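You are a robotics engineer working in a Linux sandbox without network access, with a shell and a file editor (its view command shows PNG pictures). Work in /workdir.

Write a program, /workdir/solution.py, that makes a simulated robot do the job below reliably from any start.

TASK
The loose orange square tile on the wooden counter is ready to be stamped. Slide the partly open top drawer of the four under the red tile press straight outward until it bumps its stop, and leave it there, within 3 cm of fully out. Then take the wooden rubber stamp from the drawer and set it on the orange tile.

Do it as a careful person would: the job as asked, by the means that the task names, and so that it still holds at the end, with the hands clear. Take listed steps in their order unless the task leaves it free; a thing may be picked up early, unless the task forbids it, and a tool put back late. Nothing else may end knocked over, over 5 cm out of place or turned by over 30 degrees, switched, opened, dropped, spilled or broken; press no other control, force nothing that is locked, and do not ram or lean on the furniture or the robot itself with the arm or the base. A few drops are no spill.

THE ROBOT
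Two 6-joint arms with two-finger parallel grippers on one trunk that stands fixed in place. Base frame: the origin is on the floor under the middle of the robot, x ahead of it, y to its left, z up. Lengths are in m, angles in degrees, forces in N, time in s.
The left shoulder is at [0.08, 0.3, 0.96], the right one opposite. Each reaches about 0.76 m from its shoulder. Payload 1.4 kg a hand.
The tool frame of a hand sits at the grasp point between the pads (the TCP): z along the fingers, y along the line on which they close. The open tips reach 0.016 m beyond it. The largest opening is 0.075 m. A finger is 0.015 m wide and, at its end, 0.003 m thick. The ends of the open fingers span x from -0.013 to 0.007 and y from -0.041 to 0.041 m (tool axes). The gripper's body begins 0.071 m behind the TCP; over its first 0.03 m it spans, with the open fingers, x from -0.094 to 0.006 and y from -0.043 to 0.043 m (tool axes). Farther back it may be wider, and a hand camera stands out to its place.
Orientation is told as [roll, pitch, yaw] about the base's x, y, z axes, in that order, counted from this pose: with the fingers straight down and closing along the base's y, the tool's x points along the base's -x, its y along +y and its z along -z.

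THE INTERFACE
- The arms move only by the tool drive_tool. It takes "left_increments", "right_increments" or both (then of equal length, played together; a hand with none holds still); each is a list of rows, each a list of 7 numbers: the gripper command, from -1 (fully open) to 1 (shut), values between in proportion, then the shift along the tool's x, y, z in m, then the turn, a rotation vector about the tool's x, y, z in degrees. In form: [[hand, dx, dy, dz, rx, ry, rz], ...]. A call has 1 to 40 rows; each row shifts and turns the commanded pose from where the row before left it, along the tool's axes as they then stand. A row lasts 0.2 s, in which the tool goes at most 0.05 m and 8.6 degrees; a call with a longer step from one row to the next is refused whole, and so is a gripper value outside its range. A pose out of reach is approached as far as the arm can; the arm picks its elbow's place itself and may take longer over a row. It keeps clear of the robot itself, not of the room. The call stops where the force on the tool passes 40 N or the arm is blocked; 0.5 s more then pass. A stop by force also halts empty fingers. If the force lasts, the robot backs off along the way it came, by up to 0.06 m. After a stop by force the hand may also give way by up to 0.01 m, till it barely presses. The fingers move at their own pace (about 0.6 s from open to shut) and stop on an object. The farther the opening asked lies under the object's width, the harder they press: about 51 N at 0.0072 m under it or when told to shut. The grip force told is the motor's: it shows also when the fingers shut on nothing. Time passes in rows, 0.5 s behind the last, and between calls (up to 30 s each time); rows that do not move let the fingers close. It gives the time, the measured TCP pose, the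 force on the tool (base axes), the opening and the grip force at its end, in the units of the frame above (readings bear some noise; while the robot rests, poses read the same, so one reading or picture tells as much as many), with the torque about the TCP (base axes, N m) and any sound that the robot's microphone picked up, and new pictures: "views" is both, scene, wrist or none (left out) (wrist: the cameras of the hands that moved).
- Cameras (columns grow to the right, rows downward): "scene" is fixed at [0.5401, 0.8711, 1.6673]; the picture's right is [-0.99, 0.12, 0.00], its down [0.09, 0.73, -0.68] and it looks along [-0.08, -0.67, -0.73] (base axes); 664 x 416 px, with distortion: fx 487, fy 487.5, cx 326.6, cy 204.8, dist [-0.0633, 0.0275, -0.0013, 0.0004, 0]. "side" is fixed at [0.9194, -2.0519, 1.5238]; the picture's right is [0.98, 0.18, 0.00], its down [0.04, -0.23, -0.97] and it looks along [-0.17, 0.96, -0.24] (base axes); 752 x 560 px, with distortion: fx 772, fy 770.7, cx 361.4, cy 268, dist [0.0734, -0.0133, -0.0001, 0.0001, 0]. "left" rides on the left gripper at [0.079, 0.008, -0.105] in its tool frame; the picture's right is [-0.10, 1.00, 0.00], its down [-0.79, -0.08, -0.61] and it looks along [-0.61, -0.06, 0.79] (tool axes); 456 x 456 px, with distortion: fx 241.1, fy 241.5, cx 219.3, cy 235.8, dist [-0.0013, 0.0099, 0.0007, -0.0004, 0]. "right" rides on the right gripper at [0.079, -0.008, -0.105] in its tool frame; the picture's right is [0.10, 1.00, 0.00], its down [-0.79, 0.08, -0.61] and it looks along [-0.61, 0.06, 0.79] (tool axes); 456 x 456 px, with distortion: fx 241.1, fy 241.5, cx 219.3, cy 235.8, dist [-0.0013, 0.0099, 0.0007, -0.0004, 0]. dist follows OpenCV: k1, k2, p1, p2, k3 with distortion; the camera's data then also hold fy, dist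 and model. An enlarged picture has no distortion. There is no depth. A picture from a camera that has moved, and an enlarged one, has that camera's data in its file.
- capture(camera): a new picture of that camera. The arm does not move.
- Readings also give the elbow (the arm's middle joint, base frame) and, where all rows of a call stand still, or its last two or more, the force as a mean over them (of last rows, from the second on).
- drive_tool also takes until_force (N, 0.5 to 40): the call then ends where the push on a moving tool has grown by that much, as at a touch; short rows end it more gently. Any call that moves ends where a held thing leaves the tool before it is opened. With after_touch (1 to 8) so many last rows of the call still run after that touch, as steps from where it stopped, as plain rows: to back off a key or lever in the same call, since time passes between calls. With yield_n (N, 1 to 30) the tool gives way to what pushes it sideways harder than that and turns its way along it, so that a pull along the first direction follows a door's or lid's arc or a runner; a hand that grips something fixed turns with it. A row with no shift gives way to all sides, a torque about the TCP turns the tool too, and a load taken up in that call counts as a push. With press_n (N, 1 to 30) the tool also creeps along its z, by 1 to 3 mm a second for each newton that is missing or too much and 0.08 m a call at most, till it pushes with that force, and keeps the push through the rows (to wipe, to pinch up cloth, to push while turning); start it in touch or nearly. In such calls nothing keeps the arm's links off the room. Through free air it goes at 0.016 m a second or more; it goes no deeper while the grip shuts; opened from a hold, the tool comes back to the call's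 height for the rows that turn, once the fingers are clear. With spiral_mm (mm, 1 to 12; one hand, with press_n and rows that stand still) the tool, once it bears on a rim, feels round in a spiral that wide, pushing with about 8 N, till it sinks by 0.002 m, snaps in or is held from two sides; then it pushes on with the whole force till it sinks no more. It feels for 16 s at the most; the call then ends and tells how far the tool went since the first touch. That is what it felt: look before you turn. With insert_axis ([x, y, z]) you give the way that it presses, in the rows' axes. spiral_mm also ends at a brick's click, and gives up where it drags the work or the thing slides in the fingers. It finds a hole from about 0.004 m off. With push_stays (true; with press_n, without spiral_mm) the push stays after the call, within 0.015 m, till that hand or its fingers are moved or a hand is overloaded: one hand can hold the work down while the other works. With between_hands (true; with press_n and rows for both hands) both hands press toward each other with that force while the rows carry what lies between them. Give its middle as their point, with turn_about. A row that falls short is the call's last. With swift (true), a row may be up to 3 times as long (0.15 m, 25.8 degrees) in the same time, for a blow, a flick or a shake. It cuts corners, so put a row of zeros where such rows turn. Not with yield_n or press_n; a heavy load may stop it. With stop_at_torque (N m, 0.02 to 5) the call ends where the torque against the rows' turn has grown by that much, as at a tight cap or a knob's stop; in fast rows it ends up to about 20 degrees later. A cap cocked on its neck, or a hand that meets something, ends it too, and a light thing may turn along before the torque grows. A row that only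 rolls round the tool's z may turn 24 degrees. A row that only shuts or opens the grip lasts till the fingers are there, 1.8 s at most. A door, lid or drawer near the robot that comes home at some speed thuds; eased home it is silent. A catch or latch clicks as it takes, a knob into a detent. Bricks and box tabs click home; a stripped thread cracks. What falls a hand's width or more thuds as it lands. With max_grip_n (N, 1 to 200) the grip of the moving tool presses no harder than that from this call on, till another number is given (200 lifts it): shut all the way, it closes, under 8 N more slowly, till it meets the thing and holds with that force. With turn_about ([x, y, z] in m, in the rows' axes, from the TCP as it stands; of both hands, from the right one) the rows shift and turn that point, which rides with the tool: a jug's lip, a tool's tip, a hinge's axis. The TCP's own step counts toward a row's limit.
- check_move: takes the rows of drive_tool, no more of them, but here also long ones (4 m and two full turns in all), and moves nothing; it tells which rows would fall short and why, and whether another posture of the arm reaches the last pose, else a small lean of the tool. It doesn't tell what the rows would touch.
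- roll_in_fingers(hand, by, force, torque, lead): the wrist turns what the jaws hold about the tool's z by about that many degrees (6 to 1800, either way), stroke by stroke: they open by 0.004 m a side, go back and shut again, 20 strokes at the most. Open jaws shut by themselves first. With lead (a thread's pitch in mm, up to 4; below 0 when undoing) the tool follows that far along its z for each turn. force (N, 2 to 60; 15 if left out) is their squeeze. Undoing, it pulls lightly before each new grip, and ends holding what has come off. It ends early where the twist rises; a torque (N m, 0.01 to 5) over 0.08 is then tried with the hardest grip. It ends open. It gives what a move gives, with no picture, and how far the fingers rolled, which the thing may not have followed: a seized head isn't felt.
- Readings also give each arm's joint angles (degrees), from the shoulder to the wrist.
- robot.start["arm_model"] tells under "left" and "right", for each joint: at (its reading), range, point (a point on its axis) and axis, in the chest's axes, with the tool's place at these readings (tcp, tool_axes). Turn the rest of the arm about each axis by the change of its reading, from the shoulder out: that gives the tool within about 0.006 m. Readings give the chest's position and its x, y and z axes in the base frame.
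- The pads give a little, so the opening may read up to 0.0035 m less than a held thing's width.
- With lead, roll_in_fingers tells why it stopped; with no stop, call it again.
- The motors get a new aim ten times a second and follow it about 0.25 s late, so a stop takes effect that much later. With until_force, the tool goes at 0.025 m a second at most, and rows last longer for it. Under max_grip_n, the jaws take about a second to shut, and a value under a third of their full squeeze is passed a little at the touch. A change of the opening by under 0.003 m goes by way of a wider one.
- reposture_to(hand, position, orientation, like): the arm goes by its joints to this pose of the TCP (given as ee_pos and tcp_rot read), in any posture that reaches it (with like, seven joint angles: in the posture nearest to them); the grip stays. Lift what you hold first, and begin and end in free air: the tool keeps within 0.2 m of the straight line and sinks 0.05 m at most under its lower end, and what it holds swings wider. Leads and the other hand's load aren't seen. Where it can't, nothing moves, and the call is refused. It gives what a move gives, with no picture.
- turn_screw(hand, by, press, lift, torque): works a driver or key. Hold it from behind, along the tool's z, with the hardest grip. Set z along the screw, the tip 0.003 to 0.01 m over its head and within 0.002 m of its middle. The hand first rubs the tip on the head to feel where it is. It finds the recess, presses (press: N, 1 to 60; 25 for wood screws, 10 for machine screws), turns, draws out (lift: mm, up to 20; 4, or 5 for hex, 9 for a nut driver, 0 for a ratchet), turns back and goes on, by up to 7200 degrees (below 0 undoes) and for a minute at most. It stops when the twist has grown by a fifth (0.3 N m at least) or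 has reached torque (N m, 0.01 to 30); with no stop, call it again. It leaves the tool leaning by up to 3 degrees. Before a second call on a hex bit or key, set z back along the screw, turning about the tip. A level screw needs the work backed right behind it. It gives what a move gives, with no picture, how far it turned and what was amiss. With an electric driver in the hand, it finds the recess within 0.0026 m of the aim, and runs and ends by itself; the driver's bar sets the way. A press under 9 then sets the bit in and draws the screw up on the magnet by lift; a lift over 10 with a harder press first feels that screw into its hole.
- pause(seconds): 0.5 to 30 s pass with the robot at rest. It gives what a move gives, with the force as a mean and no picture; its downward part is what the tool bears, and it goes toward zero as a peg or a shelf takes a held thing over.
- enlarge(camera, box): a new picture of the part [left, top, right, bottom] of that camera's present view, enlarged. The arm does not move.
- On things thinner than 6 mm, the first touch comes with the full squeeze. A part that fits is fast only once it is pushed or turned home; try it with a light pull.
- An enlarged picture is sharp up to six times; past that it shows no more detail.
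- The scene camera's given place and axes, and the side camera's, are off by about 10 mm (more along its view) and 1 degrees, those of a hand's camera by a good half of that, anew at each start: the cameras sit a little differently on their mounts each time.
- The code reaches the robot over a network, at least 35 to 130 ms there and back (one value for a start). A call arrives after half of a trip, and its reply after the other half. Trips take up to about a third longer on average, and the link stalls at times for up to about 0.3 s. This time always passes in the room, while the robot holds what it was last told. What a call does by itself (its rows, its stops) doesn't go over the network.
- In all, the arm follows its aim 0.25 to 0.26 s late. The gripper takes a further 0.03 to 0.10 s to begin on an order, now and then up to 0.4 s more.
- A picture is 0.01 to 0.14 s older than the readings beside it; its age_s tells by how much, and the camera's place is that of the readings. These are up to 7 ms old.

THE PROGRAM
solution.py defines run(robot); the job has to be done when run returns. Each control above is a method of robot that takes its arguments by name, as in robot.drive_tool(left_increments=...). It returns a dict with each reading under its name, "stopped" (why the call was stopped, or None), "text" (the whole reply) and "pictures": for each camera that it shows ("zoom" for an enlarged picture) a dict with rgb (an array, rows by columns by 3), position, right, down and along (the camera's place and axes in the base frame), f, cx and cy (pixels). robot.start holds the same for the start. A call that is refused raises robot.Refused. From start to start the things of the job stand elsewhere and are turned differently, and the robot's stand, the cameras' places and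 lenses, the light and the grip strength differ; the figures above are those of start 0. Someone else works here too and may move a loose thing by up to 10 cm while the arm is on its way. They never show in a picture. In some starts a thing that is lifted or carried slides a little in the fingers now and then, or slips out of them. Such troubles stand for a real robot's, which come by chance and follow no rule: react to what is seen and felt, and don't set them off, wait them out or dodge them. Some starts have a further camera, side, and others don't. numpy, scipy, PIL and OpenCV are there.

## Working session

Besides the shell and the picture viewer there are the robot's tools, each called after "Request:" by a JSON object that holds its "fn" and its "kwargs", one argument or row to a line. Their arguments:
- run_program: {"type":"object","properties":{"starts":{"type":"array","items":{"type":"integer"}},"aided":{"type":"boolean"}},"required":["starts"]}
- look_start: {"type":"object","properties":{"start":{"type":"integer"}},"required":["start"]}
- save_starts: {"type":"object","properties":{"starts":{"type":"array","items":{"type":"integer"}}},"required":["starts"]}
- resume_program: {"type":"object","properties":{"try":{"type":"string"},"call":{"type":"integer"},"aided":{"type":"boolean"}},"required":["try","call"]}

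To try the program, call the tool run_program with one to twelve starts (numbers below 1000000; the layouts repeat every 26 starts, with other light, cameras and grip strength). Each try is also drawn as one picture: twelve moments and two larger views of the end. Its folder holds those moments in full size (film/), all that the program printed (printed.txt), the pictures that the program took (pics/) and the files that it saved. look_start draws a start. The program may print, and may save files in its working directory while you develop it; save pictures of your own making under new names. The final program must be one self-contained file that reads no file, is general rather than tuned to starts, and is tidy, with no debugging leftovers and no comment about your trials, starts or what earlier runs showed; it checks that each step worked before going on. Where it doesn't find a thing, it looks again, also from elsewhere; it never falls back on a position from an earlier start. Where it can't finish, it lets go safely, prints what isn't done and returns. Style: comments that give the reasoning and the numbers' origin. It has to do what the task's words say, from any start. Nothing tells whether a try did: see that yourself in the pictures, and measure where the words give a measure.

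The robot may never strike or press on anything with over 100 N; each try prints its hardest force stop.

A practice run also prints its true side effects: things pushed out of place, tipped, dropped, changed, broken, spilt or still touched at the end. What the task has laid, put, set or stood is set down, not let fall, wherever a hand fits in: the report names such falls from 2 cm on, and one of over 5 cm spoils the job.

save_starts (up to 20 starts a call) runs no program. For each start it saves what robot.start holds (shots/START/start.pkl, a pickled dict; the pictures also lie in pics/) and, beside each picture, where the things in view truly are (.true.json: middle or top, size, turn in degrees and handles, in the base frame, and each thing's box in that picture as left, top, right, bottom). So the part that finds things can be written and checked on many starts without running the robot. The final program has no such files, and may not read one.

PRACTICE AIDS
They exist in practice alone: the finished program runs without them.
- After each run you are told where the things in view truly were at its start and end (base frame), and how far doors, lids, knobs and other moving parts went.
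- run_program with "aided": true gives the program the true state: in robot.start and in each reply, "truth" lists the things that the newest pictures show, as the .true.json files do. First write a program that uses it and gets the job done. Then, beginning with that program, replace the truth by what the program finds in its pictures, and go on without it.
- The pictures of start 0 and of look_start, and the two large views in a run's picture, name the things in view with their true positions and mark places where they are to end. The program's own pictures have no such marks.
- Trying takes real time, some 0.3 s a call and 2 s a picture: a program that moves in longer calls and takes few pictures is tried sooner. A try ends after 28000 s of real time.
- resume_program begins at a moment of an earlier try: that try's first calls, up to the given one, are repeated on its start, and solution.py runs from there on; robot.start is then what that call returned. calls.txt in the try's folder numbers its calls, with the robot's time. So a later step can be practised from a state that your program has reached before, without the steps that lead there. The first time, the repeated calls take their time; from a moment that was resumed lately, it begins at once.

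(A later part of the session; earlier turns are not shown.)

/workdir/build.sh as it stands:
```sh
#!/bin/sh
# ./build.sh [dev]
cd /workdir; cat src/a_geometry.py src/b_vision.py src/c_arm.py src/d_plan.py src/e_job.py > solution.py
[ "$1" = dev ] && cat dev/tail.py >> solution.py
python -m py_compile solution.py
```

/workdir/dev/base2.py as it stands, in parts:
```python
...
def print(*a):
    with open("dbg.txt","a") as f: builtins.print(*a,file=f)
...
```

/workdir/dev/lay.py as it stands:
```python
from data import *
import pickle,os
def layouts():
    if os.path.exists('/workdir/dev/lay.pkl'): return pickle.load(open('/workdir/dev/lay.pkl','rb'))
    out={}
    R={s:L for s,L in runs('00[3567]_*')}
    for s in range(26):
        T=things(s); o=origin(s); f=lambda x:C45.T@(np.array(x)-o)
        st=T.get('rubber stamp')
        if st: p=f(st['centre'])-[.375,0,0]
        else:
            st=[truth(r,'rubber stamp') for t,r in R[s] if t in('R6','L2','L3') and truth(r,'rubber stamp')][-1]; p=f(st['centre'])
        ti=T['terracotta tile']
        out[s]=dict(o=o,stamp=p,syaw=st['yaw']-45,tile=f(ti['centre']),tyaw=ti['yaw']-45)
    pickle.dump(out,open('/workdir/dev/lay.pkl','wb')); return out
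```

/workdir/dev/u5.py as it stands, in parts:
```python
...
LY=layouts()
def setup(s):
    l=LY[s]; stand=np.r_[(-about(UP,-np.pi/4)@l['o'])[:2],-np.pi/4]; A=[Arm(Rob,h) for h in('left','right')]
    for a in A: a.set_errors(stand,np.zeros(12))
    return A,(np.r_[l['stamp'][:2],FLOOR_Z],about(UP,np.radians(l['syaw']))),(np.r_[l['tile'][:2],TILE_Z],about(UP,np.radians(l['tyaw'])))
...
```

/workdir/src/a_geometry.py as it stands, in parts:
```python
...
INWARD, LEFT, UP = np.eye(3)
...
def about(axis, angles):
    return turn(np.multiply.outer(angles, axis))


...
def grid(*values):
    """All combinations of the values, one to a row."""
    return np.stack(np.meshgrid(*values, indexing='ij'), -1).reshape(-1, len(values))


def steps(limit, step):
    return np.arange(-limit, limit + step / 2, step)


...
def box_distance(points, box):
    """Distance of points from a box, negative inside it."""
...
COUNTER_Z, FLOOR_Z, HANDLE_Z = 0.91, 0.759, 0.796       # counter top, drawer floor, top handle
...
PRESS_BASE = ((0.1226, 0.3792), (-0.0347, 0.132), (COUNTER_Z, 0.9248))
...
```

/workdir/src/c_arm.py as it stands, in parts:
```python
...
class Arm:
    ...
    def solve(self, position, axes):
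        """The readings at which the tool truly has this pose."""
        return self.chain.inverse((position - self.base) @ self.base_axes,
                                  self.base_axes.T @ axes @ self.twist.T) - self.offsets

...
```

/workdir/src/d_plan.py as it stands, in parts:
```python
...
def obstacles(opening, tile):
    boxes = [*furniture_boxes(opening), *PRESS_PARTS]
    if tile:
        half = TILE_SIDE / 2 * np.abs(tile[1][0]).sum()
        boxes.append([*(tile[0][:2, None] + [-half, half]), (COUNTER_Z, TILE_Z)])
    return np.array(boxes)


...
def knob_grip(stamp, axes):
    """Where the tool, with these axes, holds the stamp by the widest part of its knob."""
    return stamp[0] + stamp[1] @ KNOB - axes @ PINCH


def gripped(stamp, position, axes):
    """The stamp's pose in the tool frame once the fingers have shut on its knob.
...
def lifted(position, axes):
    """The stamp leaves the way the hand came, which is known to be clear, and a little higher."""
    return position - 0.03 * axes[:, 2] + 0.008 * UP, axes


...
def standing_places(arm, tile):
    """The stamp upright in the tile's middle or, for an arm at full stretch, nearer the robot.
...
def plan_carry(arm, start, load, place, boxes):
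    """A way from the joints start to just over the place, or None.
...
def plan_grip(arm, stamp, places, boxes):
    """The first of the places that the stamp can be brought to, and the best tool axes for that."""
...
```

Request:
{"fn": "run_program", "kwargs": {
  "starts": [209,211,213,214,215,217,218,220,228,231,232,288]
}}

```text
start 209: the program ran to its end; ended at 115 s after 65 calls; force stops 0; side effects: none; picture: runs/026_start209/film.png
truly, at the start (base frame, m): top counter drawer middle [0.784, 0.242, 0.779], slid to 0.1 (shut 0.0, open 0.475); terracotta tile middle [0.598, 0.381, 0.915], turned -52.0 degrees; round-end wooden modelling tool middle [0.68, 0.298, 0.762], turned 45.0 degrees; pointed wooden modelling tool middle [0.722, 0.255, 0.762], turned 47.0 degrees; slant-end wooden modelling tool middle [0.764, 0.213, 0.762], turned 49.0 degrees; press ram middle [0.785, 0.318, 1.048], slid to -0.0 (shut 0.0, open 0.05); pencil middle [0.795, 0.182, 0.763], turned 48.0 degrees
truly, at the end (base frame, m): top counter drawer middle [0.519, -0.023, 0.779], slid to 0.4749 (shut 0.0, open 0.475); rubber stamp middle [0.595, 0.378, 0.956], turned -57.0 degrees; terracotta tile middle [0.599, 0.382, 0.915], turned -52.0 degrees; press ram middle [0.785, 0.318, 1.048], slid to -0.0 (shut 0.0, open 0.05); press lever middle [0.88, 0.307, 1.218], turned to -0.0 degrees (shut 0.0, open 100.0); pencil middle [0.53, -0.083, 0.763], turned 48.0 degrees; slant-end wooden modelling tool middle [0.499, -0.052, 0.762], turned 49.0 degrees
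truly, parts that move: top counter drawer slides from 0 (shut) to 475 (open) mm: 100 at the start, 100 to 475 on the way, 474.9 at the end; press ram slides from 0 (shut) to 50 (open) mm: -0 at the start, -0 to -0 on the way, -0 at the end; second counter drawer slides from 0 (shut) to 475 (open) mm: 0 at the start, 0 to 0 on the way, 0 at the end; third counter drawer slides from 0 (shut) to 475 (open) mm: 0 at the start, 0 to 0 on the way, 0 at the end; press lever turns from 0 (shut) to 100 (open) degrees: -0 at the start, -0 to -0 on the way, -0 at the end
The drawer is out at its stop and the stamp stands on the tile.

start 211: the program ran to its end; ended at 112 s after 64 calls; force stops 0; side effects: none; picture: runs/026_start211/film.png
truly, at the start (base frame, m): top counter drawer middle [0.854, 0.242, 0.779], slid to 0.1 (shut 0.0, open 0.475); rubber stamp middle [0.873, 0.291, 0.795], turned 89.0 degrees; terracotta tile middle [0.687, 0.376, 0.915], turned 146.0 degrees; pointed wooden modelling tool middle [0.715, 0.244, 0.762], turned 47.0 degrees; slant-end wooden modelling tool middle [0.757, 0.202, 0.762], turned 49.0 degrees
truly, at the end (base frame, m): top counter drawer middle [0.589, -0.023, 0.779], slid to 0.475 (shut 0.0, open 0.475); rubber stamp middle [0.691, 0.378, 0.956], turned 92.0 degrees; terracotta tile middle [0.688, 0.377, 0.915], turned 146.0 degrees; press ram middle [0.856, 0.318, 1.048], slid to -0.0 (shut 0.0, open 0.05); press lever middle [0.951, 0.307, 1.218], turned to -0.0 degrees (shut 0.0, open 100.0); slant-end wooden modelling tool middle [0.492, -0.064, 0.762], turned 49.0 degrees
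truly, parts that move: top counter drawer slides from 0 (shut) to 475 (open) mm: 100 at the start, 100 to 475 on the way, 475 at the end; press ram slides from 0 (shut) to 50 (open) mm: -0 at the start, -0 to -0 on the way, -0 at the end; second counter drawer slides from 0 (shut) to 475 (open) mm: 0 at the start, 0 to 0 on the way, 0 at the end; press lever turns from 0 (shut) to 100 (open) degrees: -0 at the start, -0 to -0 on the way, -0 at the end
The drawer is out at its stop and the stamp stands on the tile.

start 213: the program ran to its end; ended at 115 s after 66 calls; force stops 0; side effects: none; picture: runs/026_start213/film.png
truly, at the start (base frame, m): top counter drawer middle [0.784, 0.242, 0.779], slid to 0.1 (shut 0.0, open 0.475); terracotta tile middle [0.64, 0.404, 0.915], turned 130.0 degrees; round-end wooden modelling tool middle [0.661, 0.316, 0.762], turned 45.0 degrees; pointed wooden modelling tool middle [0.704, 0.274, 0.762], turned 47.0 degrees; slant-end wooden modelling tool middle [0.746, 0.231, 0.762], turned 49.0 degrees; press ram middle [0.785, 0.318, 1.048], slid to -0.0 (shut 0.0, open 0.05); pencil middle [0.795, 0.182, 0.763], turned 48.0 degrees
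truly, at the end (base frame, m): top counter drawer middle [0.519, -0.023, 0.779], slid to 0.475 (shut 0.0, open 0.475); rubber stamp middle [0.643, 0.407, 0.956], turned 40.0 degrees; terracotta tile middle [0.64, 0.404, 0.915], turned 130.0 degrees; press ram middle [0.785, 0.318, 1.048], slid to -0.0 (shut 0.0, open 0.05); press lever middle [0.88, 0.307, 1.218], turned to -0.0 degrees (shut 0.0, open 100.0); round-end wooden modelling tool middle [0.396, 0.051, 0.762], turned 45.0 degrees; pencil middle [0.53, -0.083, 0.763], turned 48.0 degrees
truly, parts that move: top counter drawer slides from 0 (shut) to 475 (open) mm: 100 at the start, 100 to 475 on the way, 475 at the end; press ram slides from 0 (shut) to 50 (open) mm: -0 at the start, -0 to -0 on the way, -0 at the end; second counter drawer slides from 0 (shut) to 475 (open) mm: 0 at the start, 0 to 0 on the way, 0 at the end; press lever turns from 0 (shut) to 100 (open) degrees: -0 at the start, -0 to -0 on the way, -0 at the end
The drawer is out at its stop and the stamp stands on the tile.

start 214: the program ran to its end; ended at 110 s after 64 calls; force stops 0; side effects: none; picture: runs/026_start214/film.png
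truly, at the start (base frame, m): top counter drawer middle [0.784, 0.242, 0.779], slid to 0.1 (shut 0.0, open 0.475); rubber stamp middle [0.918, 0.324, 0.795], turned 13.0 degrees; terracotta tile middle [0.607, 0.388, 0.915], turned -43.0 degrees; pointed wooden modelling tool middle [0.666, 0.266, 0.762], turned 47.0 degrees; slant-end wooden modelling tool middle [0.709, 0.223, 0.762], turned 49.0 degrees; press ram middle [0.785, 0.318, 1.048], slid to -0.0 (shut 0.0, open 0.05); pencil middle [0.795, 0.182, 0.763], turned 48.0 degrees
truly, at the end (base frame, m): top counter drawer middle [0.519, -0.023, 0.779], slid to 0.475 (shut 0.0, open 0.475); rubber stamp middle [0.611, 0.391, 0.956], turned 49.0 degrees; terracotta tile middle [0.609, 0.388, 0.915], turned -42.0 degrees; press ram middle [0.785, 0.318, 1.048], slid to -0.0 (shut 0.0, open 0.05); press lever middle [0.88, 0.307, 1.218], turned to -0.0 degrees (shut 0.0, open 100.0); pencil middle [0.53, -0.083, 0.763], turned 48.0 degrees; slant-end wooden modelling tool middle [0.443, -0.042, 0.762], turned 49.0 degrees
truly, parts that move: top counter drawer slides from 0 (shut) to 475 (open) mm: 100 at the start, 100 to 475 on the way, 475 at the end; press ram slides from 0 (shut) to 50 (open) mm: -0 at the start, -0 to -0 on the way, -0 at the end; second counter drawer slides from 0 (shut) to 475 (open) mm: 0 at the start, 0 to 0 on the way, 0 at the end; press lever turns from 0 (shut) to 100 (open) degrees: -0 at the start, -0 to -0 on the way, -0 at the end
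The drawer is out at its stop and the stamp stands on the tile.

start 215: the program ran to its end; ended at 114 s after 65 calls; force stops 0; side effects: none; picture: runs/026_start215/film.png
truly, at the start (base frame, m): top counter drawer middle [0.784, 0.242, 0.779], slid to 0.1 (shut 0.0, open 0.475); terracotta tile middle [0.633, 0.391, 0.915], turned 111.0 degrees; round-end wooden modelling tool middle [0.624, 0.354, 0.762], turned 45.0 degrees; pointed wooden modelling tool middle [0.666, 0.311, 0.762], turned 47.0 degrees; slant-end wooden modelling tool middle [0.709, 0.269, 0.762], turned 49.0 degrees; press ram middle [0.785, 0.318, 1.048], slid to -0.0 (shut 0.0, open 0.05); pencil middle [0.795, 0.182, 0.763], turned 48.0 degrees
truly, at the end (base frame, m): top counter drawer middle [0.519, -0.023, 0.779], slid to 0.475 (shut 0.0, open 0.475); rubber stamp middle [0.637, 0.392, 0.956], turned -101.0 degrees; terracotta tile middle [0.633, 0.391, 0.915], turned 111.0 degrees; press ram middle [0.785, 0.318, 1.048], slid to -0.0 (shut 0.0, open 0.05); press lever middle [0.88, 0.307, 1.218], turned to -0.0 degrees (shut 0.0, open 100.0); round-end wooden modelling tool middle [0.359, 0.088, 0.762], turned 45.0 degrees; pencil middle [0.53, -0.083, 0.763], turned 48.0 degrees
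truly, parts that move: top counter drawer slides from 0 (shut) to 475 (open) mm: 100 at the start, 100 to 475 on the way, 475 at the end; press ram slides from 0 (shut) to 50 (open) mm: -0 at the start, -0 to -0 on the way, -0 at the end; second counter drawer slides from 0 (shut) to 475 (open) mm: 0 at the start, 0 to 0 on the way, 0 at the end; press lever turns from 0 (shut) to 100 (open) degrees: -0 at the start, -0 to -0 on the way, -0 at the end
The drawer is out at its stop and the stamp stands on the tile.

start 217: the program ran to its end; ended at 110 s after 66 calls; force stops 0; side effects: none; picture: runs/026_start217/film.png
truly, at the start (base frame, m): top counter drawer middle [0.819, 0.207, 0.779], slid to 0.1 (shut 0.0, open 0.475); rubber stamp middle [0.863, 0.332, 0.795], turned -77.0 degrees; terracotta tile middle [0.638, 0.307, 0.915], turned -28.0 degrees; round-end wooden modelling tool middle [0.652, 0.325, 0.762], turned 45.0 degrees; pointed wooden modelling tool middle [0.694, 0.283, 0.762], turned 47.0 degrees; slant-end wooden modelling tool middle [0.737, 0.24, 0.762], turned 49.0 degrees; small ring mould middle [0.759, 0.331, 0.632], turned 45.0 degrees
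truly, at the end (base frame, m): top counter drawer middle [0.554, -0.058, 0.779], slid to 0.475 (shut 0.0, open 0.475); rubber stamp middle [0.635, 0.308, 0.956], turned -73.0 degrees; terracotta tile middle [0.638, 0.307, 0.915], turned -28.0 degrees; press ram middle [0.82, 0.283, 1.048], slid to -0.0 (shut 0.0, open 0.05); round-end wooden modelling tool middle [0.387, 0.06, 0.762], turned 45.0 degrees; pointed wooden modelling tool middle [0.429, 0.018, 0.762], turned 47.0 degrees; press lever middle [0.916, 0.271, 1.218], turned to -0.0 degrees (shut 0.0, open 100.0); slant-end wooden modelling tool middle [0.472, -0.025, 0.762], turned 49.0 degrees; pencil middle [0.565, -0.118, 0.763], turned 48.0 degrees
truly, parts that move: top counter drawer slides from 0 (shut) to 475 (open) mm: 100 at the start, 100 to 475 on the way, 475 at the end; press ram slides from 0 (shut) to 50 (open) mm: -0 at the start, -0 to -0 on the way, -0 at the end; second counter drawer slides from 0 (shut) to 475 (open) mm: 0 at the start, 0 to 0 on the way, 0 at the end; press lever turns from 0 (shut) to 100 (open) degrees: -0 at the start, -0 to -0 on the way, -0 at the end
The drawer is out at its stop and the stamp stands on the tile.

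start 218: the program ran to its end; ended at 118 s after 70 calls; force stops 0; side effects: none; picture: runs/026_start218/film.png
truly, at the start (base frame, m): top counter drawer middle [0.819, 0.136, 0.779], slid to 0.1 (shut 0.0, open 0.475); terracotta tile middle [0.633, 0.267, 0.915], turned -29.0 degrees; round-end wooden modelling tool middle [0.712, 0.194, 0.762], turned 45.0 degrees
truly, at the end (base frame, m): top counter drawer middle [0.554, -0.129, 0.779], slid to 0.4749 (shut 0.0, open 0.475); rubber stamp middle [0.639, 0.269, 0.956], turned -61.0 degrees; terracotta tile middle [0.633, 0.267, 0.915], turned -29.0 degrees; press ram middle [0.82, 0.212, 1.048], slid to -0.0 (shut 0.0, open 0.05); press lever middle [0.916, 0.2, 1.218], turned to -0.0 degrees (shut 0.0, open 100.0); pencil middle [0.565, -0.189, 0.763], turned 48.0 degrees; pointed wooden modelling tool middle [0.489, -0.113, 0.762], turned 47.0 degrees; slant-end wooden modelling tool middle [0.532, -0.155, 0.762], turned 49.0 degrees; round-end wooden modelling tool middle [0.447, -0.071, 0.762], turned 45.0 degrees
truly, parts that move: top counter drawer slides from 0 (shut) to 475 (open) mm: 100 at the start, 100 to 474.9 on the way, 474.9 at the end; press ram slides from 0 (shut) to 50 (open) mm: -0 at the start, -0 to -0 on the way, -0 at the end; second counter drawer slides from 0 (shut) to 475 (open) mm: 0 at the start, 0 to 0 on the way, 0 at the end; press lever turns from 0 (shut) to 100 (open) degrees: -0 at the start, -0 to -0 on the way, -0 at the end
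The drawer is out at its stop and the stamp stands on the tile.

start 220: the program ran to its end; ended at 117 s after 68 calls; force stops 0; side effects: none; picture: runs/026_start220/film.png
truly, at the start (base frame, m): top counter drawer middle [0.854, 0.171, 0.779], slid to 0.1 (shut 0.0, open 0.475); terracotta tile middle [0.669, 0.225, 0.915], turned 106.0 degrees; pointed wooden modelling tool middle [0.734, 0.192, 0.762], turned 47.0 degrees; slant-end wooden modelling tool middle [0.776, 0.15, 0.762], turned 49.0 degrees
truly, at the end (base frame, m): top counter drawer middle [0.589, -0.094, 0.779], slid to 0.4746 (shut 0.0, open 0.475); rubber stamp middle [0.671, 0.224, 0.956], turned -150.0 degrees; terracotta tile middle [0.669, 0.225, 0.915], turned 106.0 degrees; press ram middle [0.856, 0.247, 1.048], slid to -0.0 (shut 0.0, open 0.05); slant-end wooden modelling tool middle [0.512, -0.115, 0.762], turned 49.0 degrees; pointed wooden modelling tool middle [0.469, -0.073, 0.762], turned 47.0 degrees; round-end wooden modelling tool middle [0.427, -0.03, 0.762], turned 45.0 degrees; press lever middle [0.951, 0.236, 1.218], turned to -0.0 degrees (shut 0.0, open 100.0); pencil middle [0.601, -0.153, 0.763], turned 48.0 degrees
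truly, parts that move: top counter drawer slides from 0 (shut) to 475 (open) mm: 100 at the start, 100 to 475 on the way, 474.6 at the end; press ram slides from 0 (shut) to 50 (open) mm: -0 at the start, -0 to -0 on the way, -0 at the end; second counter drawer slides from 0 (shut) to 475 (open) mm: 0 at the start, 0 to 0 on the way, 0 at the end; press lever turns from 0 (shut) to 100 (open) degrees: -0 at the start, -0 to -0 on the way, -0 at the end
The drawer is out at its stop and the stamp stands on the tile.

start 228: the program ran to its end; ended at 124 s after 71 calls; force stops 0; side effects: none; picture: runs/026_start228/film.png
truly, at the start (base frame, m): top counter drawer middle [0.784, 0.242, 0.779], slid to 0.1 (shut 0.0, open 0.475); terracotta tile middle [0.614, 0.298, 0.915], turned 42.0 degrees; slant-end wooden modelling tool middle [0.695, 0.282, 0.762], turned 49.0 degrees; press ram middle [0.785, 0.318, 1.048], slid to -0.0 (shut 0.0, open 0.05); pencil middle [0.795, 0.182, 0.763], turned 48.0 degrees
truly, at the end (base frame, m): top counter drawer middle [0.519, -0.023, 0.779], slid to 0.4748 (shut 0.0, open 0.475); rubber stamp middle [0.617, 0.304, 0.956], turned -78.0 degrees; terracotta tile middle [0.614, 0.299, 0.915], turned 42.0 degrees; press ram middle [0.785, 0.318, 1.048], slid to -0.0 (shut 0.0, open 0.05); press lever middle [0.88, 0.307, 1.218], turned to -0.0 degrees (shut 0.0, open 100.0); pencil middle [0.53, -0.083, 0.763], turned 48.0 degrees; round-end wooden modelling tool middle [0.345, 0.102, 0.762], turned 45.0 degrees
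truly, parts that move: top counter drawer slides from 0 (shut) to 475 (open) mm: 100 at the start, 100 to 475 on the way, 474.8 at the end; press ram slides from 0 (shut) to 50 (open) mm: -0 at the start, -0 to -0 on the way, -0 at the end; second counter drawer slides from 0 (shut) to 475 (open) mm: 0 at the start, 0 to 0 on the way, 0 at the end; third counter drawer slides from 0 (shut) to 475 (open) mm: 0 at the start, 0 to 0 on the way, 0 at the end; press lever turns from 0 (shut) to 100 (open) degrees: -0 at the start, -0 to -0 on the way, -0 at the end
The drawer is out at its stop and the stamp stands on the tile.

start 231: the program ran to its end; ended at 132 s after 73 calls; force stops 0; side effects: none; picture: runs/026_start231/film.png
truly, at the start (base frame, m): top counter drawer middle [0.784, 0.171, 0.779], slid to 0.1 (shut 0.0, open 0.475); terracotta tile middle [0.566, 0.271, 0.915], turned -59.0 degrees; round-end wooden modelling tool middle [0.732, 0.346, 0.762], turned 45.0 degrees; pointed wooden modelling tool middle [0.774, 0.303, 0.762], turned 47.0 degrees; press ram middle [0.785, 0.247, 1.048], slid to -0.0 (shut 0.0, open 0.05); slant-end wooden modelling tool middle [0.817, 0.261, 0.762], turned 49.0 degrees
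truly, at the end (base frame, m): top counter drawer middle [0.519, -0.094, 0.779], slid to 0.475 (shut 0.0, open 0.475); rubber stamp middle [0.605, 0.236, 0.956], turned 35.0 degrees; terracotta tile middle [0.605, 0.233, 0.915], turned -57.0 degrees; press ram middle [0.785, 0.247, 1.048], slid to -0.0 (shut 0.0, open 0.05); round-end wooden modelling tool middle [0.467, 0.081, 0.762], turned 45.0 degrees; press lever middle [0.88, 0.236, 1.218], turned to -0.0 degrees (shut 0.0, open 100.0); pointed wooden modelling tool middle [0.509, 0.038, 0.762], turned 47.0 degrees; pencil middle [0.53, -0.153, 0.763], turned 48.0 degrees; slant-end wooden modelling tool middle [0.552, -0.004, 0.762], turned 49.0 degrees
truly, parts that move: top counter drawer slides from 0 (shut) to 475 (open) mm: 100 at the start, 99.9 to 475 on the way, 475 at the end; press ram slides from 0 (shut) to 50 (open) mm: -0 at the start, -0 to -0 on the way, -0 at the end; second counter drawer slides from 0 (shut) to 475 (open) mm: 0 at the start, 0 to 0 on the way, 0 at the end; third counter drawer slides from 0 (shut) to 475 (open) mm: 0 at the start, 0 to 0 on the way, 0 at the end; press lever turns from 0 (shut) to 100 (open) degrees: -0 at the start, -0 to -0 on the way, -0 at the end
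The drawer is out at its stop and the stamp stands on the tile.

start 232: the program ran to its end; ended at 118 s after 68 calls; force stops 0; side effects: none; picture: runs/026_start232/film.png
truly, at the start (base frame, m): top counter drawer middle [0.819, 0.136, 0.779], slid to 0.1 (shut 0.0, open 0.475); rubber stamp middle [0.885, 0.316, 0.795], turned -63.0 degrees; terracotta tile middle [0.625, 0.198, 0.915], turned 100.0 degrees; round-end wooden modelling tool middle [0.73, 0.274, 0.762], turned 45.0 degrees; pointed wooden modelling tool middle [0.773, 0.231, 0.762], turned 47.0 degrees
truly, at the end (base frame, m): top counter drawer middle [0.554, -0.129, 0.779], slid to 0.4747 (shut 0.0, open 0.475); rubber stamp middle [0.624, 0.195, 0.956], turned -59.0 degrees; terracotta tile middle [0.626, 0.198, 0.915], turned 100.0 degrees; press ram middle [0.82, 0.212, 1.048], slid to -0.0 (shut 0.0, open 0.05); pencil middle [0.565, -0.189, 0.763], turned 48.0 degrees; round-end wooden modelling tool middle [0.466, 0.009, 0.762], turned 45.0 degrees; press lever middle [0.916, 0.2, 1.218], turned to -0.0 degrees (shut 0.0, open 100.0); pointed wooden modelling tool middle [0.508, -0.034, 0.762], turned 47.0 degrees
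truly, parts that move: top counter drawer slides from 0 (shut) to 475 (open) mm: 100 at the start, 100 to 475 on the way, 474.7 at the end; press ram slides from 0 (shut) to 50 (open) mm: -0 at the start, -0 to -0 on the way, -0 at the end; second counter drawer slides from 0 (shut) to 475 (open) mm: 0 at the start, 0 to 0 on the way, 0 at the end; third counter drawer slides from 0 (shut) to 475 (open) mm: 0 at the start, 0 to 0 on the way, 0 at the end; press lever turns from 0 (shut) to 100 (open) degrees: -0 at the start, -0 to -0 on the way, -0 at the end
The drawer is out at its stop and the stamp stands on the tile.

start 288: the program ran to its end; ended at 122 s after 65 calls; force stops 0; side effects: none; picture: runs/026_start288/film.png
truly, at the start (base frame, m): top counter drawer middle [0.784, 0.171, 0.779], slid to 0.1 (shut 0.0, open 0.475); terracotta tile middle [0.616, 0.206, 0.915], turned 138.0 degrees; round-end wooden modelling tool middle [0.74, 0.354, 0.762], turned 45.0 degrees; pointed wooden modelling tool middle [0.783, 0.312, 0.762], turned 47.0 degrees; press ram middle [0.785, 0.247, 1.048], slid to -0.0 (shut 0.0, open 0.05)
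truly, at the end (base frame, m): top counter drawer middle [0.518, -0.094, 0.779], slid to 0.475 (shut 0.0, open 0.475); rubber stamp middle [0.623, 0.205, 0.956], turned -21.0 degrees; terracotta tile middle [0.617, 0.206, 0.915], turned 138.0 degrees; press ram middle [0.785, 0.247, 1.048], slid to -0.0 (shut 0.0, open 0.05); round-end wooden modelling tool middle [0.475, 0.089, 0.762], turned 45.0 degrees; press lever middle [0.88, 0.236, 1.218], turned to -0.0 degrees (shut 0.0, open 100.0); pointed wooden modelling tool middle [0.518, 0.047, 0.762], turned 47.0 degrees; pencil middle [0.53, -0.153, 0.763], turned 48.0 degrees; slant-end wooden modelling tool middle [0.56, 0.004, 0.762], turned 49.0 degrees; ruler middle [0.636, -0.175, 0.761], turned 45.0 degrees
truly, parts that move: top counter drawer slides from 0 (shut) to 475 (open) mm: 100 at the start, 100 to 475 on the way, 475 at the end; press ram slides from 0 (shut) to 50 (open) mm: -0 at the start, -0 to -0 on the way, -0 at the end; second counter drawer slides from 0 (shut) to 475 (open) mm: 0 at the start, 0 to 0 on the way, 0 at the end; press lever turns from 0 (shut) to 100 (open) degrees: -0 at the start, -0 to -0 on the way, -0 at the end; third counter drawer slides from 0 (shut) to 475 (open) mm: 0 at the start, 0 to 0 on the way, 0 at the end
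The drawer is out at its stop and the stamp stands on the tile.
```

```bash
cd /workdir; sed -n '/> release_handle/,$p' runs/026_start231/dbg.txt | sed 's/  */ /g' | cut -c1-150 | grep -v "> \|settle"; echo; grep -n "STOP\|REJECT\|FAILED\|SOUND\|follow \|False\|None" runs/026_*/dbg.txt | grep -v "the force on the tool changed" | cut -c1-170
```

```text
 59.8 look r #31 fit 0.61 d [ 1 -2 0] mm 0.5 deg op 0.474 
 62.1 look r #33 fit 0.60 d [ 0 -2 0] mm 0.1 deg op 
 62.1 spot_stamp True ov 0.86 mid [0. 0.122 0.794] tilt 0 yaw 171 
 66.3 look l #36 fit 0.60 d [1 2 2] mm 0.3 deg op 
 66.3 spot_tile [0.061 0.221 0.921] 
 66.3 spot_stamp True ov 0.91 mid [-0.006 0.118 0.794] tilt 0 yaw 170 
 68.6 plan_grip to [0.061 0.221 0.921] 72 az 5 dip 50 roll 180 slant 0 gap 0.028 q [ 30. 68. 52. 54. 127. -105.] 
 78.0 look l #40 fit 0.00 d [0 0 0] mm 0.0 deg op 
 78.0 spot_stamp True ov 0.93 mid [-0.007 0.12 0.794] tilt 0 yaw 168 
 83.0 look l #45 fit 0.00 d [0 0 0] mm 0.0 deg op 
 83.0 spot_stamp True ov 0.91 mid [-0.004 0.122 0.794] tilt 0 yaw -11 
 89.6 open_to l 0.0250 at [-0.004 0.121 0.819] az 5 dip 50 roll 180 slant 0 
 93.8 look l #54 fit 0.00 d [0 0 0] mm 0.0 deg op 
 93.8 spot_tile no 
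 93.8 haul held True w 0.0250 ov 0.94 mid [-0.022 0.123 0.82 ] tilt 1 yaw -11 
103.1 look l #58 fit 0.72 d [-2 -4 1] mm 0.8 deg op 
103.1 spot_tile [0.065 0.168 0.921] 
103.1 haul held True w 0.0250 ov 0.89 mid [0.056 0.212 0.99 ] tilt 1 yaw -6 
108.8 look l #62 fit 0.73 d [ 2 -1 1] mm 0.6 deg op 
108.8 spot_tile [0.065 0.168 0.921] 
108.8 haul held True w 0.0250 ov 0.94 mid [0.069 0.171 0.99 ] tilt 0 yaw -9 
129.6 look l #71 fit 0.66 d [-2 5 -1] mm 0.2 deg op 
129.6 spot_tile [0.063 0.167 0.921] 
129.6 spot_stamp True ov 0.77 mid [0.064 0.171 0.957] tilt 0 yaw -9 
131.6 look r #73 fit 0.61 d [1 0 0] mm 0.2 deg op 0.474 

runs/026_start213/dbg.txt:28: 73.6   follow l #38 err [-0.  3. -6.  2. -0.  0.] margin 14 end [ 36.  70.  34.  61. 142.  65.]
```

View /workdir/runs/026_start231/film.png

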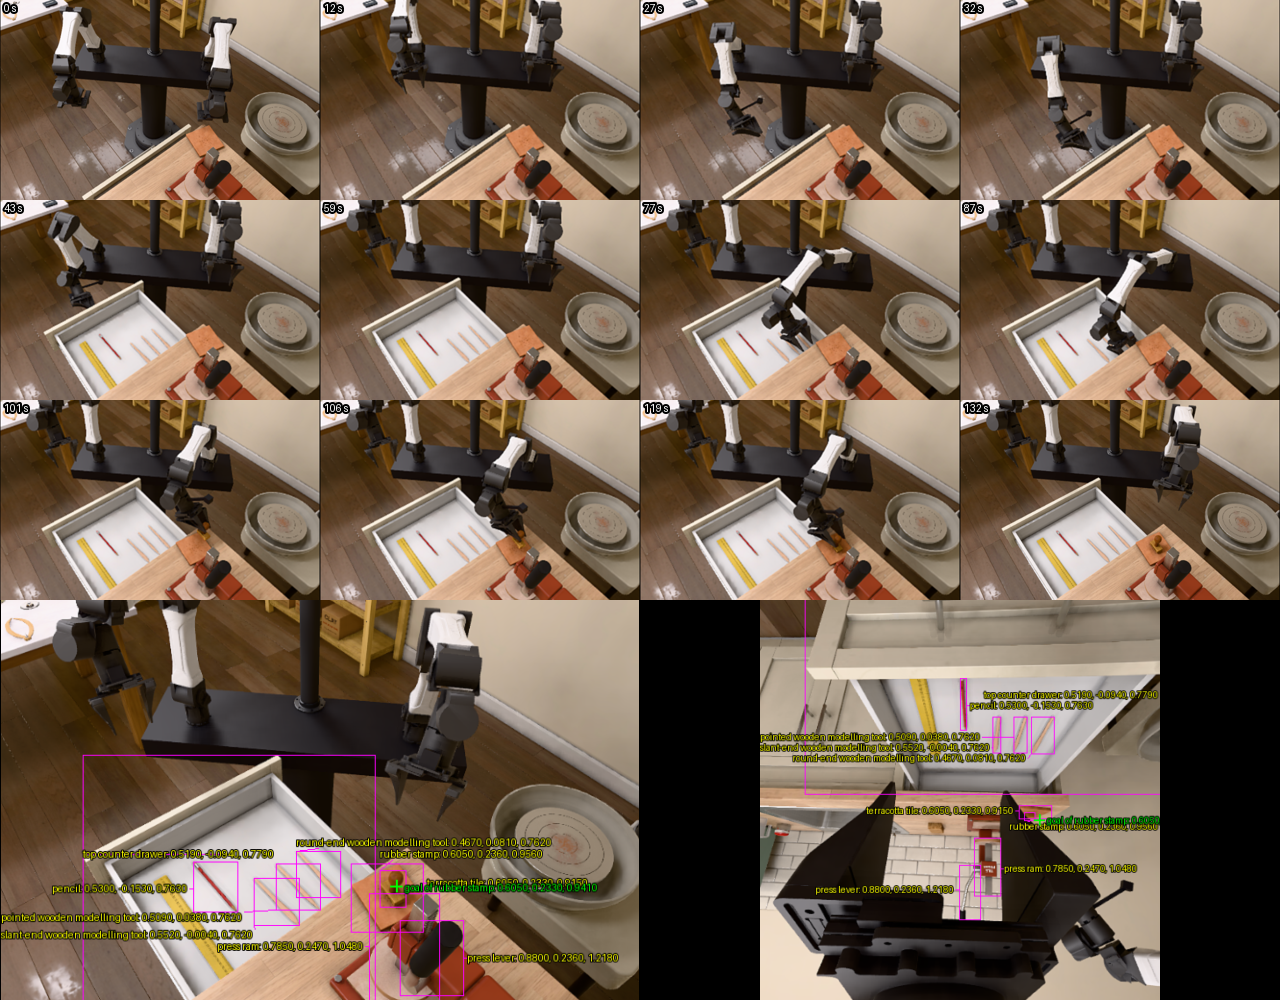

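```bash
cd /workdir; ./build.sh; cat dev/u5.py | head -40; cat > dev/a2.py <<'E'
from u5 import *
tot=np.zeros(4,int)
for s in list(LY)[int(sys.argv[1])::2]:
    (L,R),stamp,tile=setup(s); B=obstacles(.475,tile)
    place,ax=plan_grip(L,stamp,standing_places(L,tile)[:-1],B)
    p=knob_grip(stamp,ax); load=gripped(stamp,p,ax); st=L.solve(*lifted(p,ax)); path=plan_carry(L,st,load,place,B)
    rng=np.random.default_rng(s); n=0; res=[]
    while n<10:
        d=rng.uniform(.03,.1)*about(UP,rng.uniform(0,6.28))@INWARD; t2=(tile[0]+d,tile[1])
        c=t2[0]+grid(steps(.055,.011),steps(.055,.011),[-.005])@t2[1].T
        if t2[0][0]<.03 or t2[0][1]>.25 or box_distance(c,PRESS_BASE).min()<0.002: continue
        n+=1; B2=obstacles(.475,t2); pls=standing_places(L,t2)
        if any(plan_carry(L,path[-1],load,pl,B2) is not None for pl in pls): tot[0]+=1; continue
        try: plan_grip(L,stamp,pls,B2); k=1
        except Unfinished:
            try: plan_grip(L,(np.array([-.1,0,FLOOR_Z]),np.eye(3)),pls,B2); k=2
            except Unfinished: k=3
        tot[k]+=1; res.append((['','regrip','stage','NONE'][k],t2[0][:2].round(2).tolist()))
    if res: print(s,res,flush=True)
print(tot)
E
cd dev && (timeout 560 python a2.py 0 > /tmp/y0.txt & timeout 560 python a2.py 1 > /tmp/y1.txt; wait; cat /tmp/y0.txt /tmp/y1.txt | sort -n)
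```

```text
import sys,time; sys.path.insert(0,'/workdir/dev')
from lay import layouts,start
exec(open('/workdir/solution.py').read().split('# ---- development hooks')[0])
np.set_printoptions(precision=3,suppress=True,linewidth=220)
def ang(R):
    az=np.degrees(np.arctan2(R[1,2],R[0,2])); dip=np.degrees(-np.arcsin(R[2,2])); r=np.degrees(turn_of(pointing(az,dip).T@R)[2]); return '%4.0f %2.0f %4.0f sl %3.0f'%(az,dip,r,np.degrees(np.arcsin(R[2,1])))
class Rob: start=start(0)
LY=layouts()
def setup(s):
    l=LY[s]; stand=np.r_[(-about(UP,-np.pi/4)@l['o'])[:2],-np.pi/4]; A=[Arm(Rob,h) for h in('left','right')]
    for a in A: a.set_errors(stand,np.zeros(12))
    return A,(np.r_[l['stamp'][:2],FLOOR_Z],about(UP,np.radians(l['syaw']))),(np.r_[l['tile'][:2],TILE_Z],about(UP,np.radians(l['tyaw'])))
if __name__=='__main__':
  for s in LY:
    (L,R),stamp,tile=setup(s); t=time.time(); B=obstacles(.475,tile)
    pl=plan_pull(R,.1,obstacles(.1,tile)); ax=plan_grip(L,stamp,tile[0],B); txt='%2d pull %s %5.2f'%(s,ang(pl[0]),pl[1])
    if ax is not None:
        p=knob_grip(stamp,ax); q=L.solve(p,ax); load=(stamp[0]-p)@ax,ax.T@stamp[1]; path=plan_carry(L,L.solve(*lifted(p,ax)),load,tile[0],B); P=L.pose(path[-1]); P=(P[0]-HOVER*UP,P[1])
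        txt+=' | grip %s gap %2.0f mg %2.0f rank %d | place %s gap %2.0f mg %2.0f path %d'%(ang(ax),1000*L.clearance(q[None],B,KNOB_WIDTH)[0],L.chain.margin(q),np.abs(knob_grips(L,stamp,B)-ax).sum((1,2)).argmin(),ang(P[1]),1000*L.clearance(L.solve(*P)[None],B,KNOB_WIDTH)[0],L.chain.margin(L.solve(*P)),len(path))
    print(txt,'%.1fs'%(time.time()-t))
0 [('regrip', [0.25, 0.21])]
[111  18   0   1]
[115  15   0   0]
8 [('regrip', [0.23, 0.22]), ('regrip', [0.22, 0.24]), ('regrip', [0.24, 0.21])]
12 [('regrip', [0.04, 0.08])]
13 [('regrip', [0.13, 0.21]), ('regrip', [0.15, 0.2]), ('regrip', [0.14, 0.21]), ('regrip', [0.12, 0.21]), ('regrip', [0.15, 0.25]), ('regrip', [0.11, 0.21])]
15 [('regrip', [0.2, 0.24]), ('regrip', [0.21, 0.22]), ('regrip', [0.21, 0.21]), ('regrip', [0.21, 0.22]), ('NONE', [0.23, 0.22])]
16 [('regrip', [0.24, 0.21])]
17 [('regrip', [0.14, 0.22]), ('regrip', [0.14, 0.24]), ('regrip', [0.12, 0.22])]
18 [('regrip', [0.05, 0.15]), ('regrip', [0.06, 0.15]), ('regrip', [0.16, 0.22]), ('regrip', [0.11, 0.21]), ('regrip', [0.04, 0.13])]
21 [('regrip', [0.2, 0.22]), ('regrip', [0.19, 0.23]), ('regrip', [0.2, 0.24]), ('regrip', [0.2, 0.22]), ('regrip', [0.22, 0.24])]
22 [('regrip', [0.03, -0.01]), ('regrip', [0.06, 0.0]), ('regrip', [0.04, -0.0])]
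24 [('regrip', [0.04, 0.13])]
```

```bash
cd /workdir; cat dev/stale.py; ./build.sh dev; cat dev/stale.py >> solution.py
```

```text
# ---- stale estimates (aided practice only): the program is told a wrong place until it is near
_Z={'tile':True,'stamp':True,'n':0}
def _rng(job): return np.random.default_rng(int(abs(sum(job.left.robot.start['left_joint angles']+job.left.robot.start['right_joint angles']))*10))
_close=Job.close_in
def _close_in(job):
    if _Z['stamp']:
        _Z['stamp']=False; rng=_rng(job); true_t=job.tile; true_s=job.stamp
        for _ in range(200):
            d=rng.uniform(.05,.1)*about(UP,rng.uniform(0,6.28))@INWARD; t2=(true_t[0]+d,true_t[1])
            c=t2[0]+grid(steps(.055,.011),steps(.055,.011),[-.005])@t2[1].T
            if .03<t2[0][0]<.18 and t2[0][1]<.25 and box_distance(c,PRESS_BASE).min()>0.002: job.tile=t2; break
        for _ in range(200):
            d=rng.uniform(.03,.1)*about(UP,rng.uniform(0,6.28))@INWARD; s2=(true_s[0]+d,true_s[1])
            if s2[0][0]<-.02 and -.02<s2[0][1]<.15: job.stamp=s2; break
        _Z['force']=rng.random()<.5
        _dbg('STALE tile',job.tile[0],true_t[0],'stamp',job.stamp[0],true_s[0],_Z['force'])
    return _close(job)
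Job.close_in=_close_in
_spot=Job.spot_tile
def _spot_tile(job,v):
    if not _Z['stamp'] and _Z['tile']: return True
    return _spot(job,v)
Job.spot_tile=_spot_tile
_ctt=Job.carry_to_tile
def _carry_to_tile(job):
    _Z['tile']=False; r=_ctt(job)
    if _Z.pop('force',False): _dbg('FORCED put back'); return None
    return r
Job.carry_to_tile=_carry_to_tile
```

Request:
{"fn": "run_program", "kwargs": {
  "starts": [17,13,18,21,22,15],
  "aided": true
}}

```text
start 17: the program ran to its end; ended at 215 s after 109 calls; force stops 0; side effects: none; picture: runs/027_start17/film.png
truly, at the start (base frame, m): top counter drawer middle [0.819, 0.277, 0.779], slid to 0.1 (shut 0.0, open 0.475); terracotta tile middle [0.605, 0.368, 0.915], turned 36.0 degrees; round-end wooden modelling tool middle [0.704, 0.388, 0.762], turned 45.0 degrees; pointed wooden modelling tool middle [0.746, 0.346, 0.762], turned 47.0 degrees; slant-end wooden modelling tool middle [0.788, 0.303, 0.762], turned 49.0 degrees
truly, at the end (base frame, m): top counter drawer middle [0.554, 0.012, 0.779], slid to 0.475 (shut 0.0, open 0.475); rubber stamp middle [0.606, 0.373, 0.956], turned -138.0 degrees; terracotta tile middle [0.606, 0.368, 0.915], turned 36.0 degrees; press ram middle [0.82, 0.354, 1.048], slid to -0.0 (shut 0.0, open 0.05); round-end wooden modelling tool middle [0.438, 0.123, 0.762], turned 45.0 degrees; pointed wooden modelling tool middle [0.481, 0.081, 0.762], turned 47.0 degrees; slant-end wooden modelling tool middle [0.523, 0.038, 0.762], turned 49.0 degrees; pencil middle [0.565, -0.047, 0.763], turned 48.0 degrees; press lever middle [0.916, 0.342, 1.218], turned to -0.0 degrees (shut 0.0, open 100.0)
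truly, parts that move: top counter drawer slides from 0 (shut) to 475 (open) mm: 100 at the start, 100 to 475 on the way, 475 at the end; press ram slides from 0 (shut) to 50 (open) mm: -0 at the start, -0 to -0 on the way, -0 at the end; second counter drawer slides from 0 (shut) to 475 (open) mm: 0 at the start, 0 to 0 on the way, 0 at the end; third counter drawer slides from 0 (shut) to 475 (open) mm: 0 at the start, 0 to 0 on the way, 0 at the end; press lever turns from 0 (shut) to 100 (open) degrees: -0 at the start, -0 to -0 on the way, -0 at the end
The drawer is out at its stop and the stamp stands on the tile.

start 13: the program ran to its end; ended at 218 s after 116 calls; force stops 0; side effects: none; picture: runs/027_start13/film.png
truly, at the start (base frame, m): top counter drawer middle [0.819, 0.207, 0.779], slid to 0.1 (shut 0.0, open 0.475); terracotta tile middle [0.605, 0.293, 0.915], turned 157.0 degrees; round-end wooden modelling tool middle [0.658, 0.319, 0.762], turned 45.0 degrees; pointed wooden modelling tool middle [0.701, 0.276, 0.762], turned 47.0 degrees; slant-end wooden modelling tool middle [0.743, 0.234, 0.762], turned 49.0 degrees; small ring mould middle [0.759, 0.331, 0.632], turned 45.0 degrees
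truly, at the end (base frame, m): top counter drawer middle [0.554, -0.058, 0.779], slid to 0.475 (shut 0.0, open 0.475); rubber stamp middle [0.626, 0.326, 0.956], turned -19.0 degrees; terracotta tile middle [0.647, 0.326, 0.915], turned 159.0 degrees; press ram middle [0.82, 0.283, 1.048], slid to -0.0 (shut 0.0, open 0.05); press lever middle [0.916, 0.271, 1.218], turned to -0.0 degrees (shut 0.0, open 100.0); round-end wooden modelling tool middle [0.393, 0.054, 0.762], turned 45.0 degrees; pencil middle [0.565, -0.118, 0.763], turned 48.0 degrees; pointed wooden modelling tool middle [0.436, 0.011, 0.762], turned 47.0 degrees
truly, parts that move: top counter drawer slides from 0 (shut) to 475 (open) mm: 100 at the start, 100 to 475 on the way, 475 at the end; press ram slides from 0 (shut) to 50 (open) mm: -0 at the start, -0 to -0 on the way, -0 at the end; second counter drawer slides from 0 (shut) to 475 (open) mm: 0 at the start, 0 to 0 on the way, 0 at the end; third counter drawer slides from 0 (shut) to 475 (open) mm: 0 at the start, 0 to 0 on the way, 0 at the end; press lever turns from 0 (shut) to 100 (open) degrees: -0 at the start, -0 to -0 on the way, -0 at the end
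The drawer is out at its stop and the stamp stands on the tile.

start 18: the program ran to its end; ended at 253 s after 126 calls; force stops 0; side effects: stamp was dropped, not set down; rubber stamp was let fall 6 cm into its place; picture: runs/027_start18/film.png
truly, at the start (base frame, m): top counter drawer middle [0.819, 0.277, 0.779], slid to 0.1 (shut 0.0, open 0.475); terracotta tile middle [0.62, 0.366, 0.915], turned -170.0 degrees; pointed wooden modelling tool middle [0.696, 0.296, 0.762], turned 47.0 degrees; slant-end wooden modelling tool middle [0.738, 0.253, 0.762], turned 49.0 degrees
truly, at the end (base frame, m): top counter drawer middle [0.558, 0.016, 0.779], slid to 0.469 (shut 0.0, open 0.475); rubber stamp middle [0.724, 0.217, 0.773], turned -162.0 degrees; terracotta tile middle [0.62, 0.366, 0.915], turned -170.0 degrees; round-end wooden modelling tool middle [0.392, 0.077, 0.762], turned 45.0 degrees; pointed wooden modelling tool middle [0.435, 0.035, 0.762], turned 47.0 degrees; slant-end wooden modelling tool middle [0.477, -0.008, 0.762], turned 49.0 degrees; pencil middle [0.569, -0.043, 0.763], turned 48.0 degrees; ruler middle [0.675, -0.064, 0.761], turned 45.0 degrees; press ram middle [0.82, 0.354, 1.048], slid to -0.0 (shut 0.0, open 0.05)
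truly, parts that move: top counter drawer slides from 0 (shut) to 475 (open) mm: 100 at the start, 100 to 475 on the way, 469 at the end; press ram slides from 0 (shut) to 50 (open) mm: -0 at the start, -0 to -0 on the way, -0 at the end; second counter drawer slides from 0 (shut) to 475 (open) mm: 0 at the start, 0 to 0 on the way, 0 at the end; press lever turns from 0 (shut) to 100 (open) degrees: -0 at the start, -0 to -0 on the way, -0 at the end
Not done: the stamp is not on the tile, because the stamp is out of reach.

start 21: the program ran to its end; ended at 127 s after 74 calls; force stops 0; side effects: none; picture: runs/027_start21/film.png
truly, at the start (base frame, m): top counter drawer middle [0.854, 0.242, 0.779], slid to 0.1 (shut 0.0, open 0.475); rubber stamp middle [0.798, 0.424, 0.795], turned 162.0 degrees; terracotta tile middle [0.681, 0.394, 0.915], turned -60.0 degrees; round-end wooden modelling tool middle [0.682, 0.366, 0.762], turned 45.0 degrees; slant-end wooden modelling tool middle [0.767, 0.281, 0.762], turned 49.0 degrees
truly, at the end (base frame, m): top counter drawer middle [0.589, -0.023, 0.779], slid to 0.475 (shut 0.0, open 0.475); rubber stamp middle [0.691, 0.4, 0.956], turned 129.0 degrees; terracotta tile middle [0.681, 0.394, 0.915], turned -60.0 degrees; press ram middle [0.856, 0.318, 1.048], slid to -0.0 (shut 0.0, open 0.05); round-end wooden modelling tool middle [0.416, 0.101, 0.762], turned 45.0 degrees; press lever middle [0.951, 0.307, 1.218], turned to -0.0 degrees (shut 0.0, open 100.0); pointed wooden modelling tool middle [0.459, 0.059, 0.762], turned 47.0 degrees; slant-end wooden modelling tool middle [0.501, 0.016, 0.762], turned 49.0 degrees
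truly, parts that move: top counter drawer slides from 0 (shut) to 475 (open) mm: 100 at the start, 100 to 475 on the way, 475 at the end; press ram slides from 0 (shut) to 50 (open) mm: -0 at the start, -0 to -0 on the way, -0 at the end; second counter drawer slides from 0 (shut) to 475 (open) mm: 0 at the start, 0 to 0 on the way, 0 at the end; press lever turns from 0 (shut) to 100 (open) degrees: -0 at the start, -0 to -0 on the way, -0 at the end
The drawer is out at its stop and the stamp stands on the tile.

start 22: the program ran to its end; ended at 185 s after 103 calls; force stops 0; side effects: none; picture: runs/027_start22/film.png
truly, at the start (base frame, m): top counter drawer middle [0.819, 0.207, 0.779], slid to 0.1 (shut 0.0, open 0.475); terracotta tile middle [0.69, 0.194, 0.915], turned -45.0 degrees; round-end wooden modelling tool middle [0.752, 0.366, 0.762], turned 45.0 degrees; pointed wooden modelling tool middle [0.795, 0.324, 0.762], turned 47.0 degrees; small ring mould middle [0.759, 0.331, 0.632], turned 45.0 degrees
truly, at the end (base frame, m): top counter drawer middle [0.554, -0.058, 0.779], slid to 0.475 (shut 0.0, open 0.475); rubber stamp middle [0.696, 0.193, 0.956], turned -111.0 degrees; terracotta tile middle [0.69, 0.194, 0.915], turned -45.0 degrees; press ram middle [0.82, 0.283, 1.048], slid to -0.0 (shut 0.0, open 0.05); round-end wooden modelling tool middle [0.487, 0.101, 0.762], turned 45.0 degrees; pointed wooden modelling tool middle [0.53, 0.059, 0.762], turned 47.0 degrees; press lever middle [0.916, 0.271, 1.218], turned to -0.0 degrees (shut 0.0, open 100.0); slant-end wooden modelling tool middle [0.572, 0.016, 0.762], turned 49.0 degrees; pencil middle [0.565, -0.118, 0.763], turned 48.0 degrees
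truly, parts that move: top counter drawer slides from 0 (shut) to 475 (open) mm: 100 at the start, 100 to 475 on the way, 475 at the end; press ram slides from 0 (shut) to 50 (open) mm: -0 at the start, -0 to -0 on the way, -0 at the end; second counter drawer slides from 0 (shut) to 475 (open) mm: 0 at the start, 0 to 0 on the way, 0 at the end; third counter drawer slides from 0 (shut) to 475 (open) mm: 0 at the start, 0 to 0 on the way, 0 at the end; press lever turns from 0 (shut) to 100 (open) degrees: -0 at the start, -0 to -0 on the way, -0 at the end
The drawer is out at its stop and the stamp stands on the tile.

start 15: the program ran to its end; ended at 187 s after 105 calls; force stops 0; side effects: none; picture: runs/027_start15/film.png
truly, at the start (base frame, m): top counter drawer middle [0.89, 0.207, 0.779], slid to 0.1 (shut 0.0, open 0.475); terracotta tile middle [0.732, 0.367, 0.915], turned 66.0 degrees; round-end wooden modelling tool middle [0.73, 0.273, 0.762], turned 45.0 degrees; pointed wooden modelling tool middle [0.772, 0.231, 0.762], turned 47.0 degrees
truly, at the end (base frame, m): top counter drawer middle [0.625, -0.058, 0.779], slid to 0.475 (shut 0.0, open 0.475); rubber stamp middle [0.719, 0.365, 0.956], turned 49.0 degrees; terracotta tile middle [0.733, 0.367, 0.915], turned 66.0 degrees; press ram middle [0.891, 0.283, 1.048], slid to -0.0 (shut 0.0, open 0.05); press lever middle [0.986, 0.271, 1.218], turned to -0.0 degrees (shut 0.0, open 100.0)
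truly, parts that move: top counter drawer slides from 0 (shut) to 475 (open) mm: 100 at the start, 100 to 475 on the way, 475 at the end; press ram slides from 0 (shut) to 50 (open) mm: -0 at the start, -0 to -0 on the way, -0 at the end; second counter drawer slides from 0 (shut) to 475 (open) mm: 0 at the start, 0 to 0 on the way, 0 at the end; third counter drawer slides from 0 (shut) to 475 (open) mm: 0 at the start, 0 to 0 on the way, 0 at the end; press lever turns from 0 (shut) to 100 (open) degrees: -0 at the start, -0 to -0 on the way, -0 at the end
The drawer is out at its stop and the stamp stands on the tile.
```

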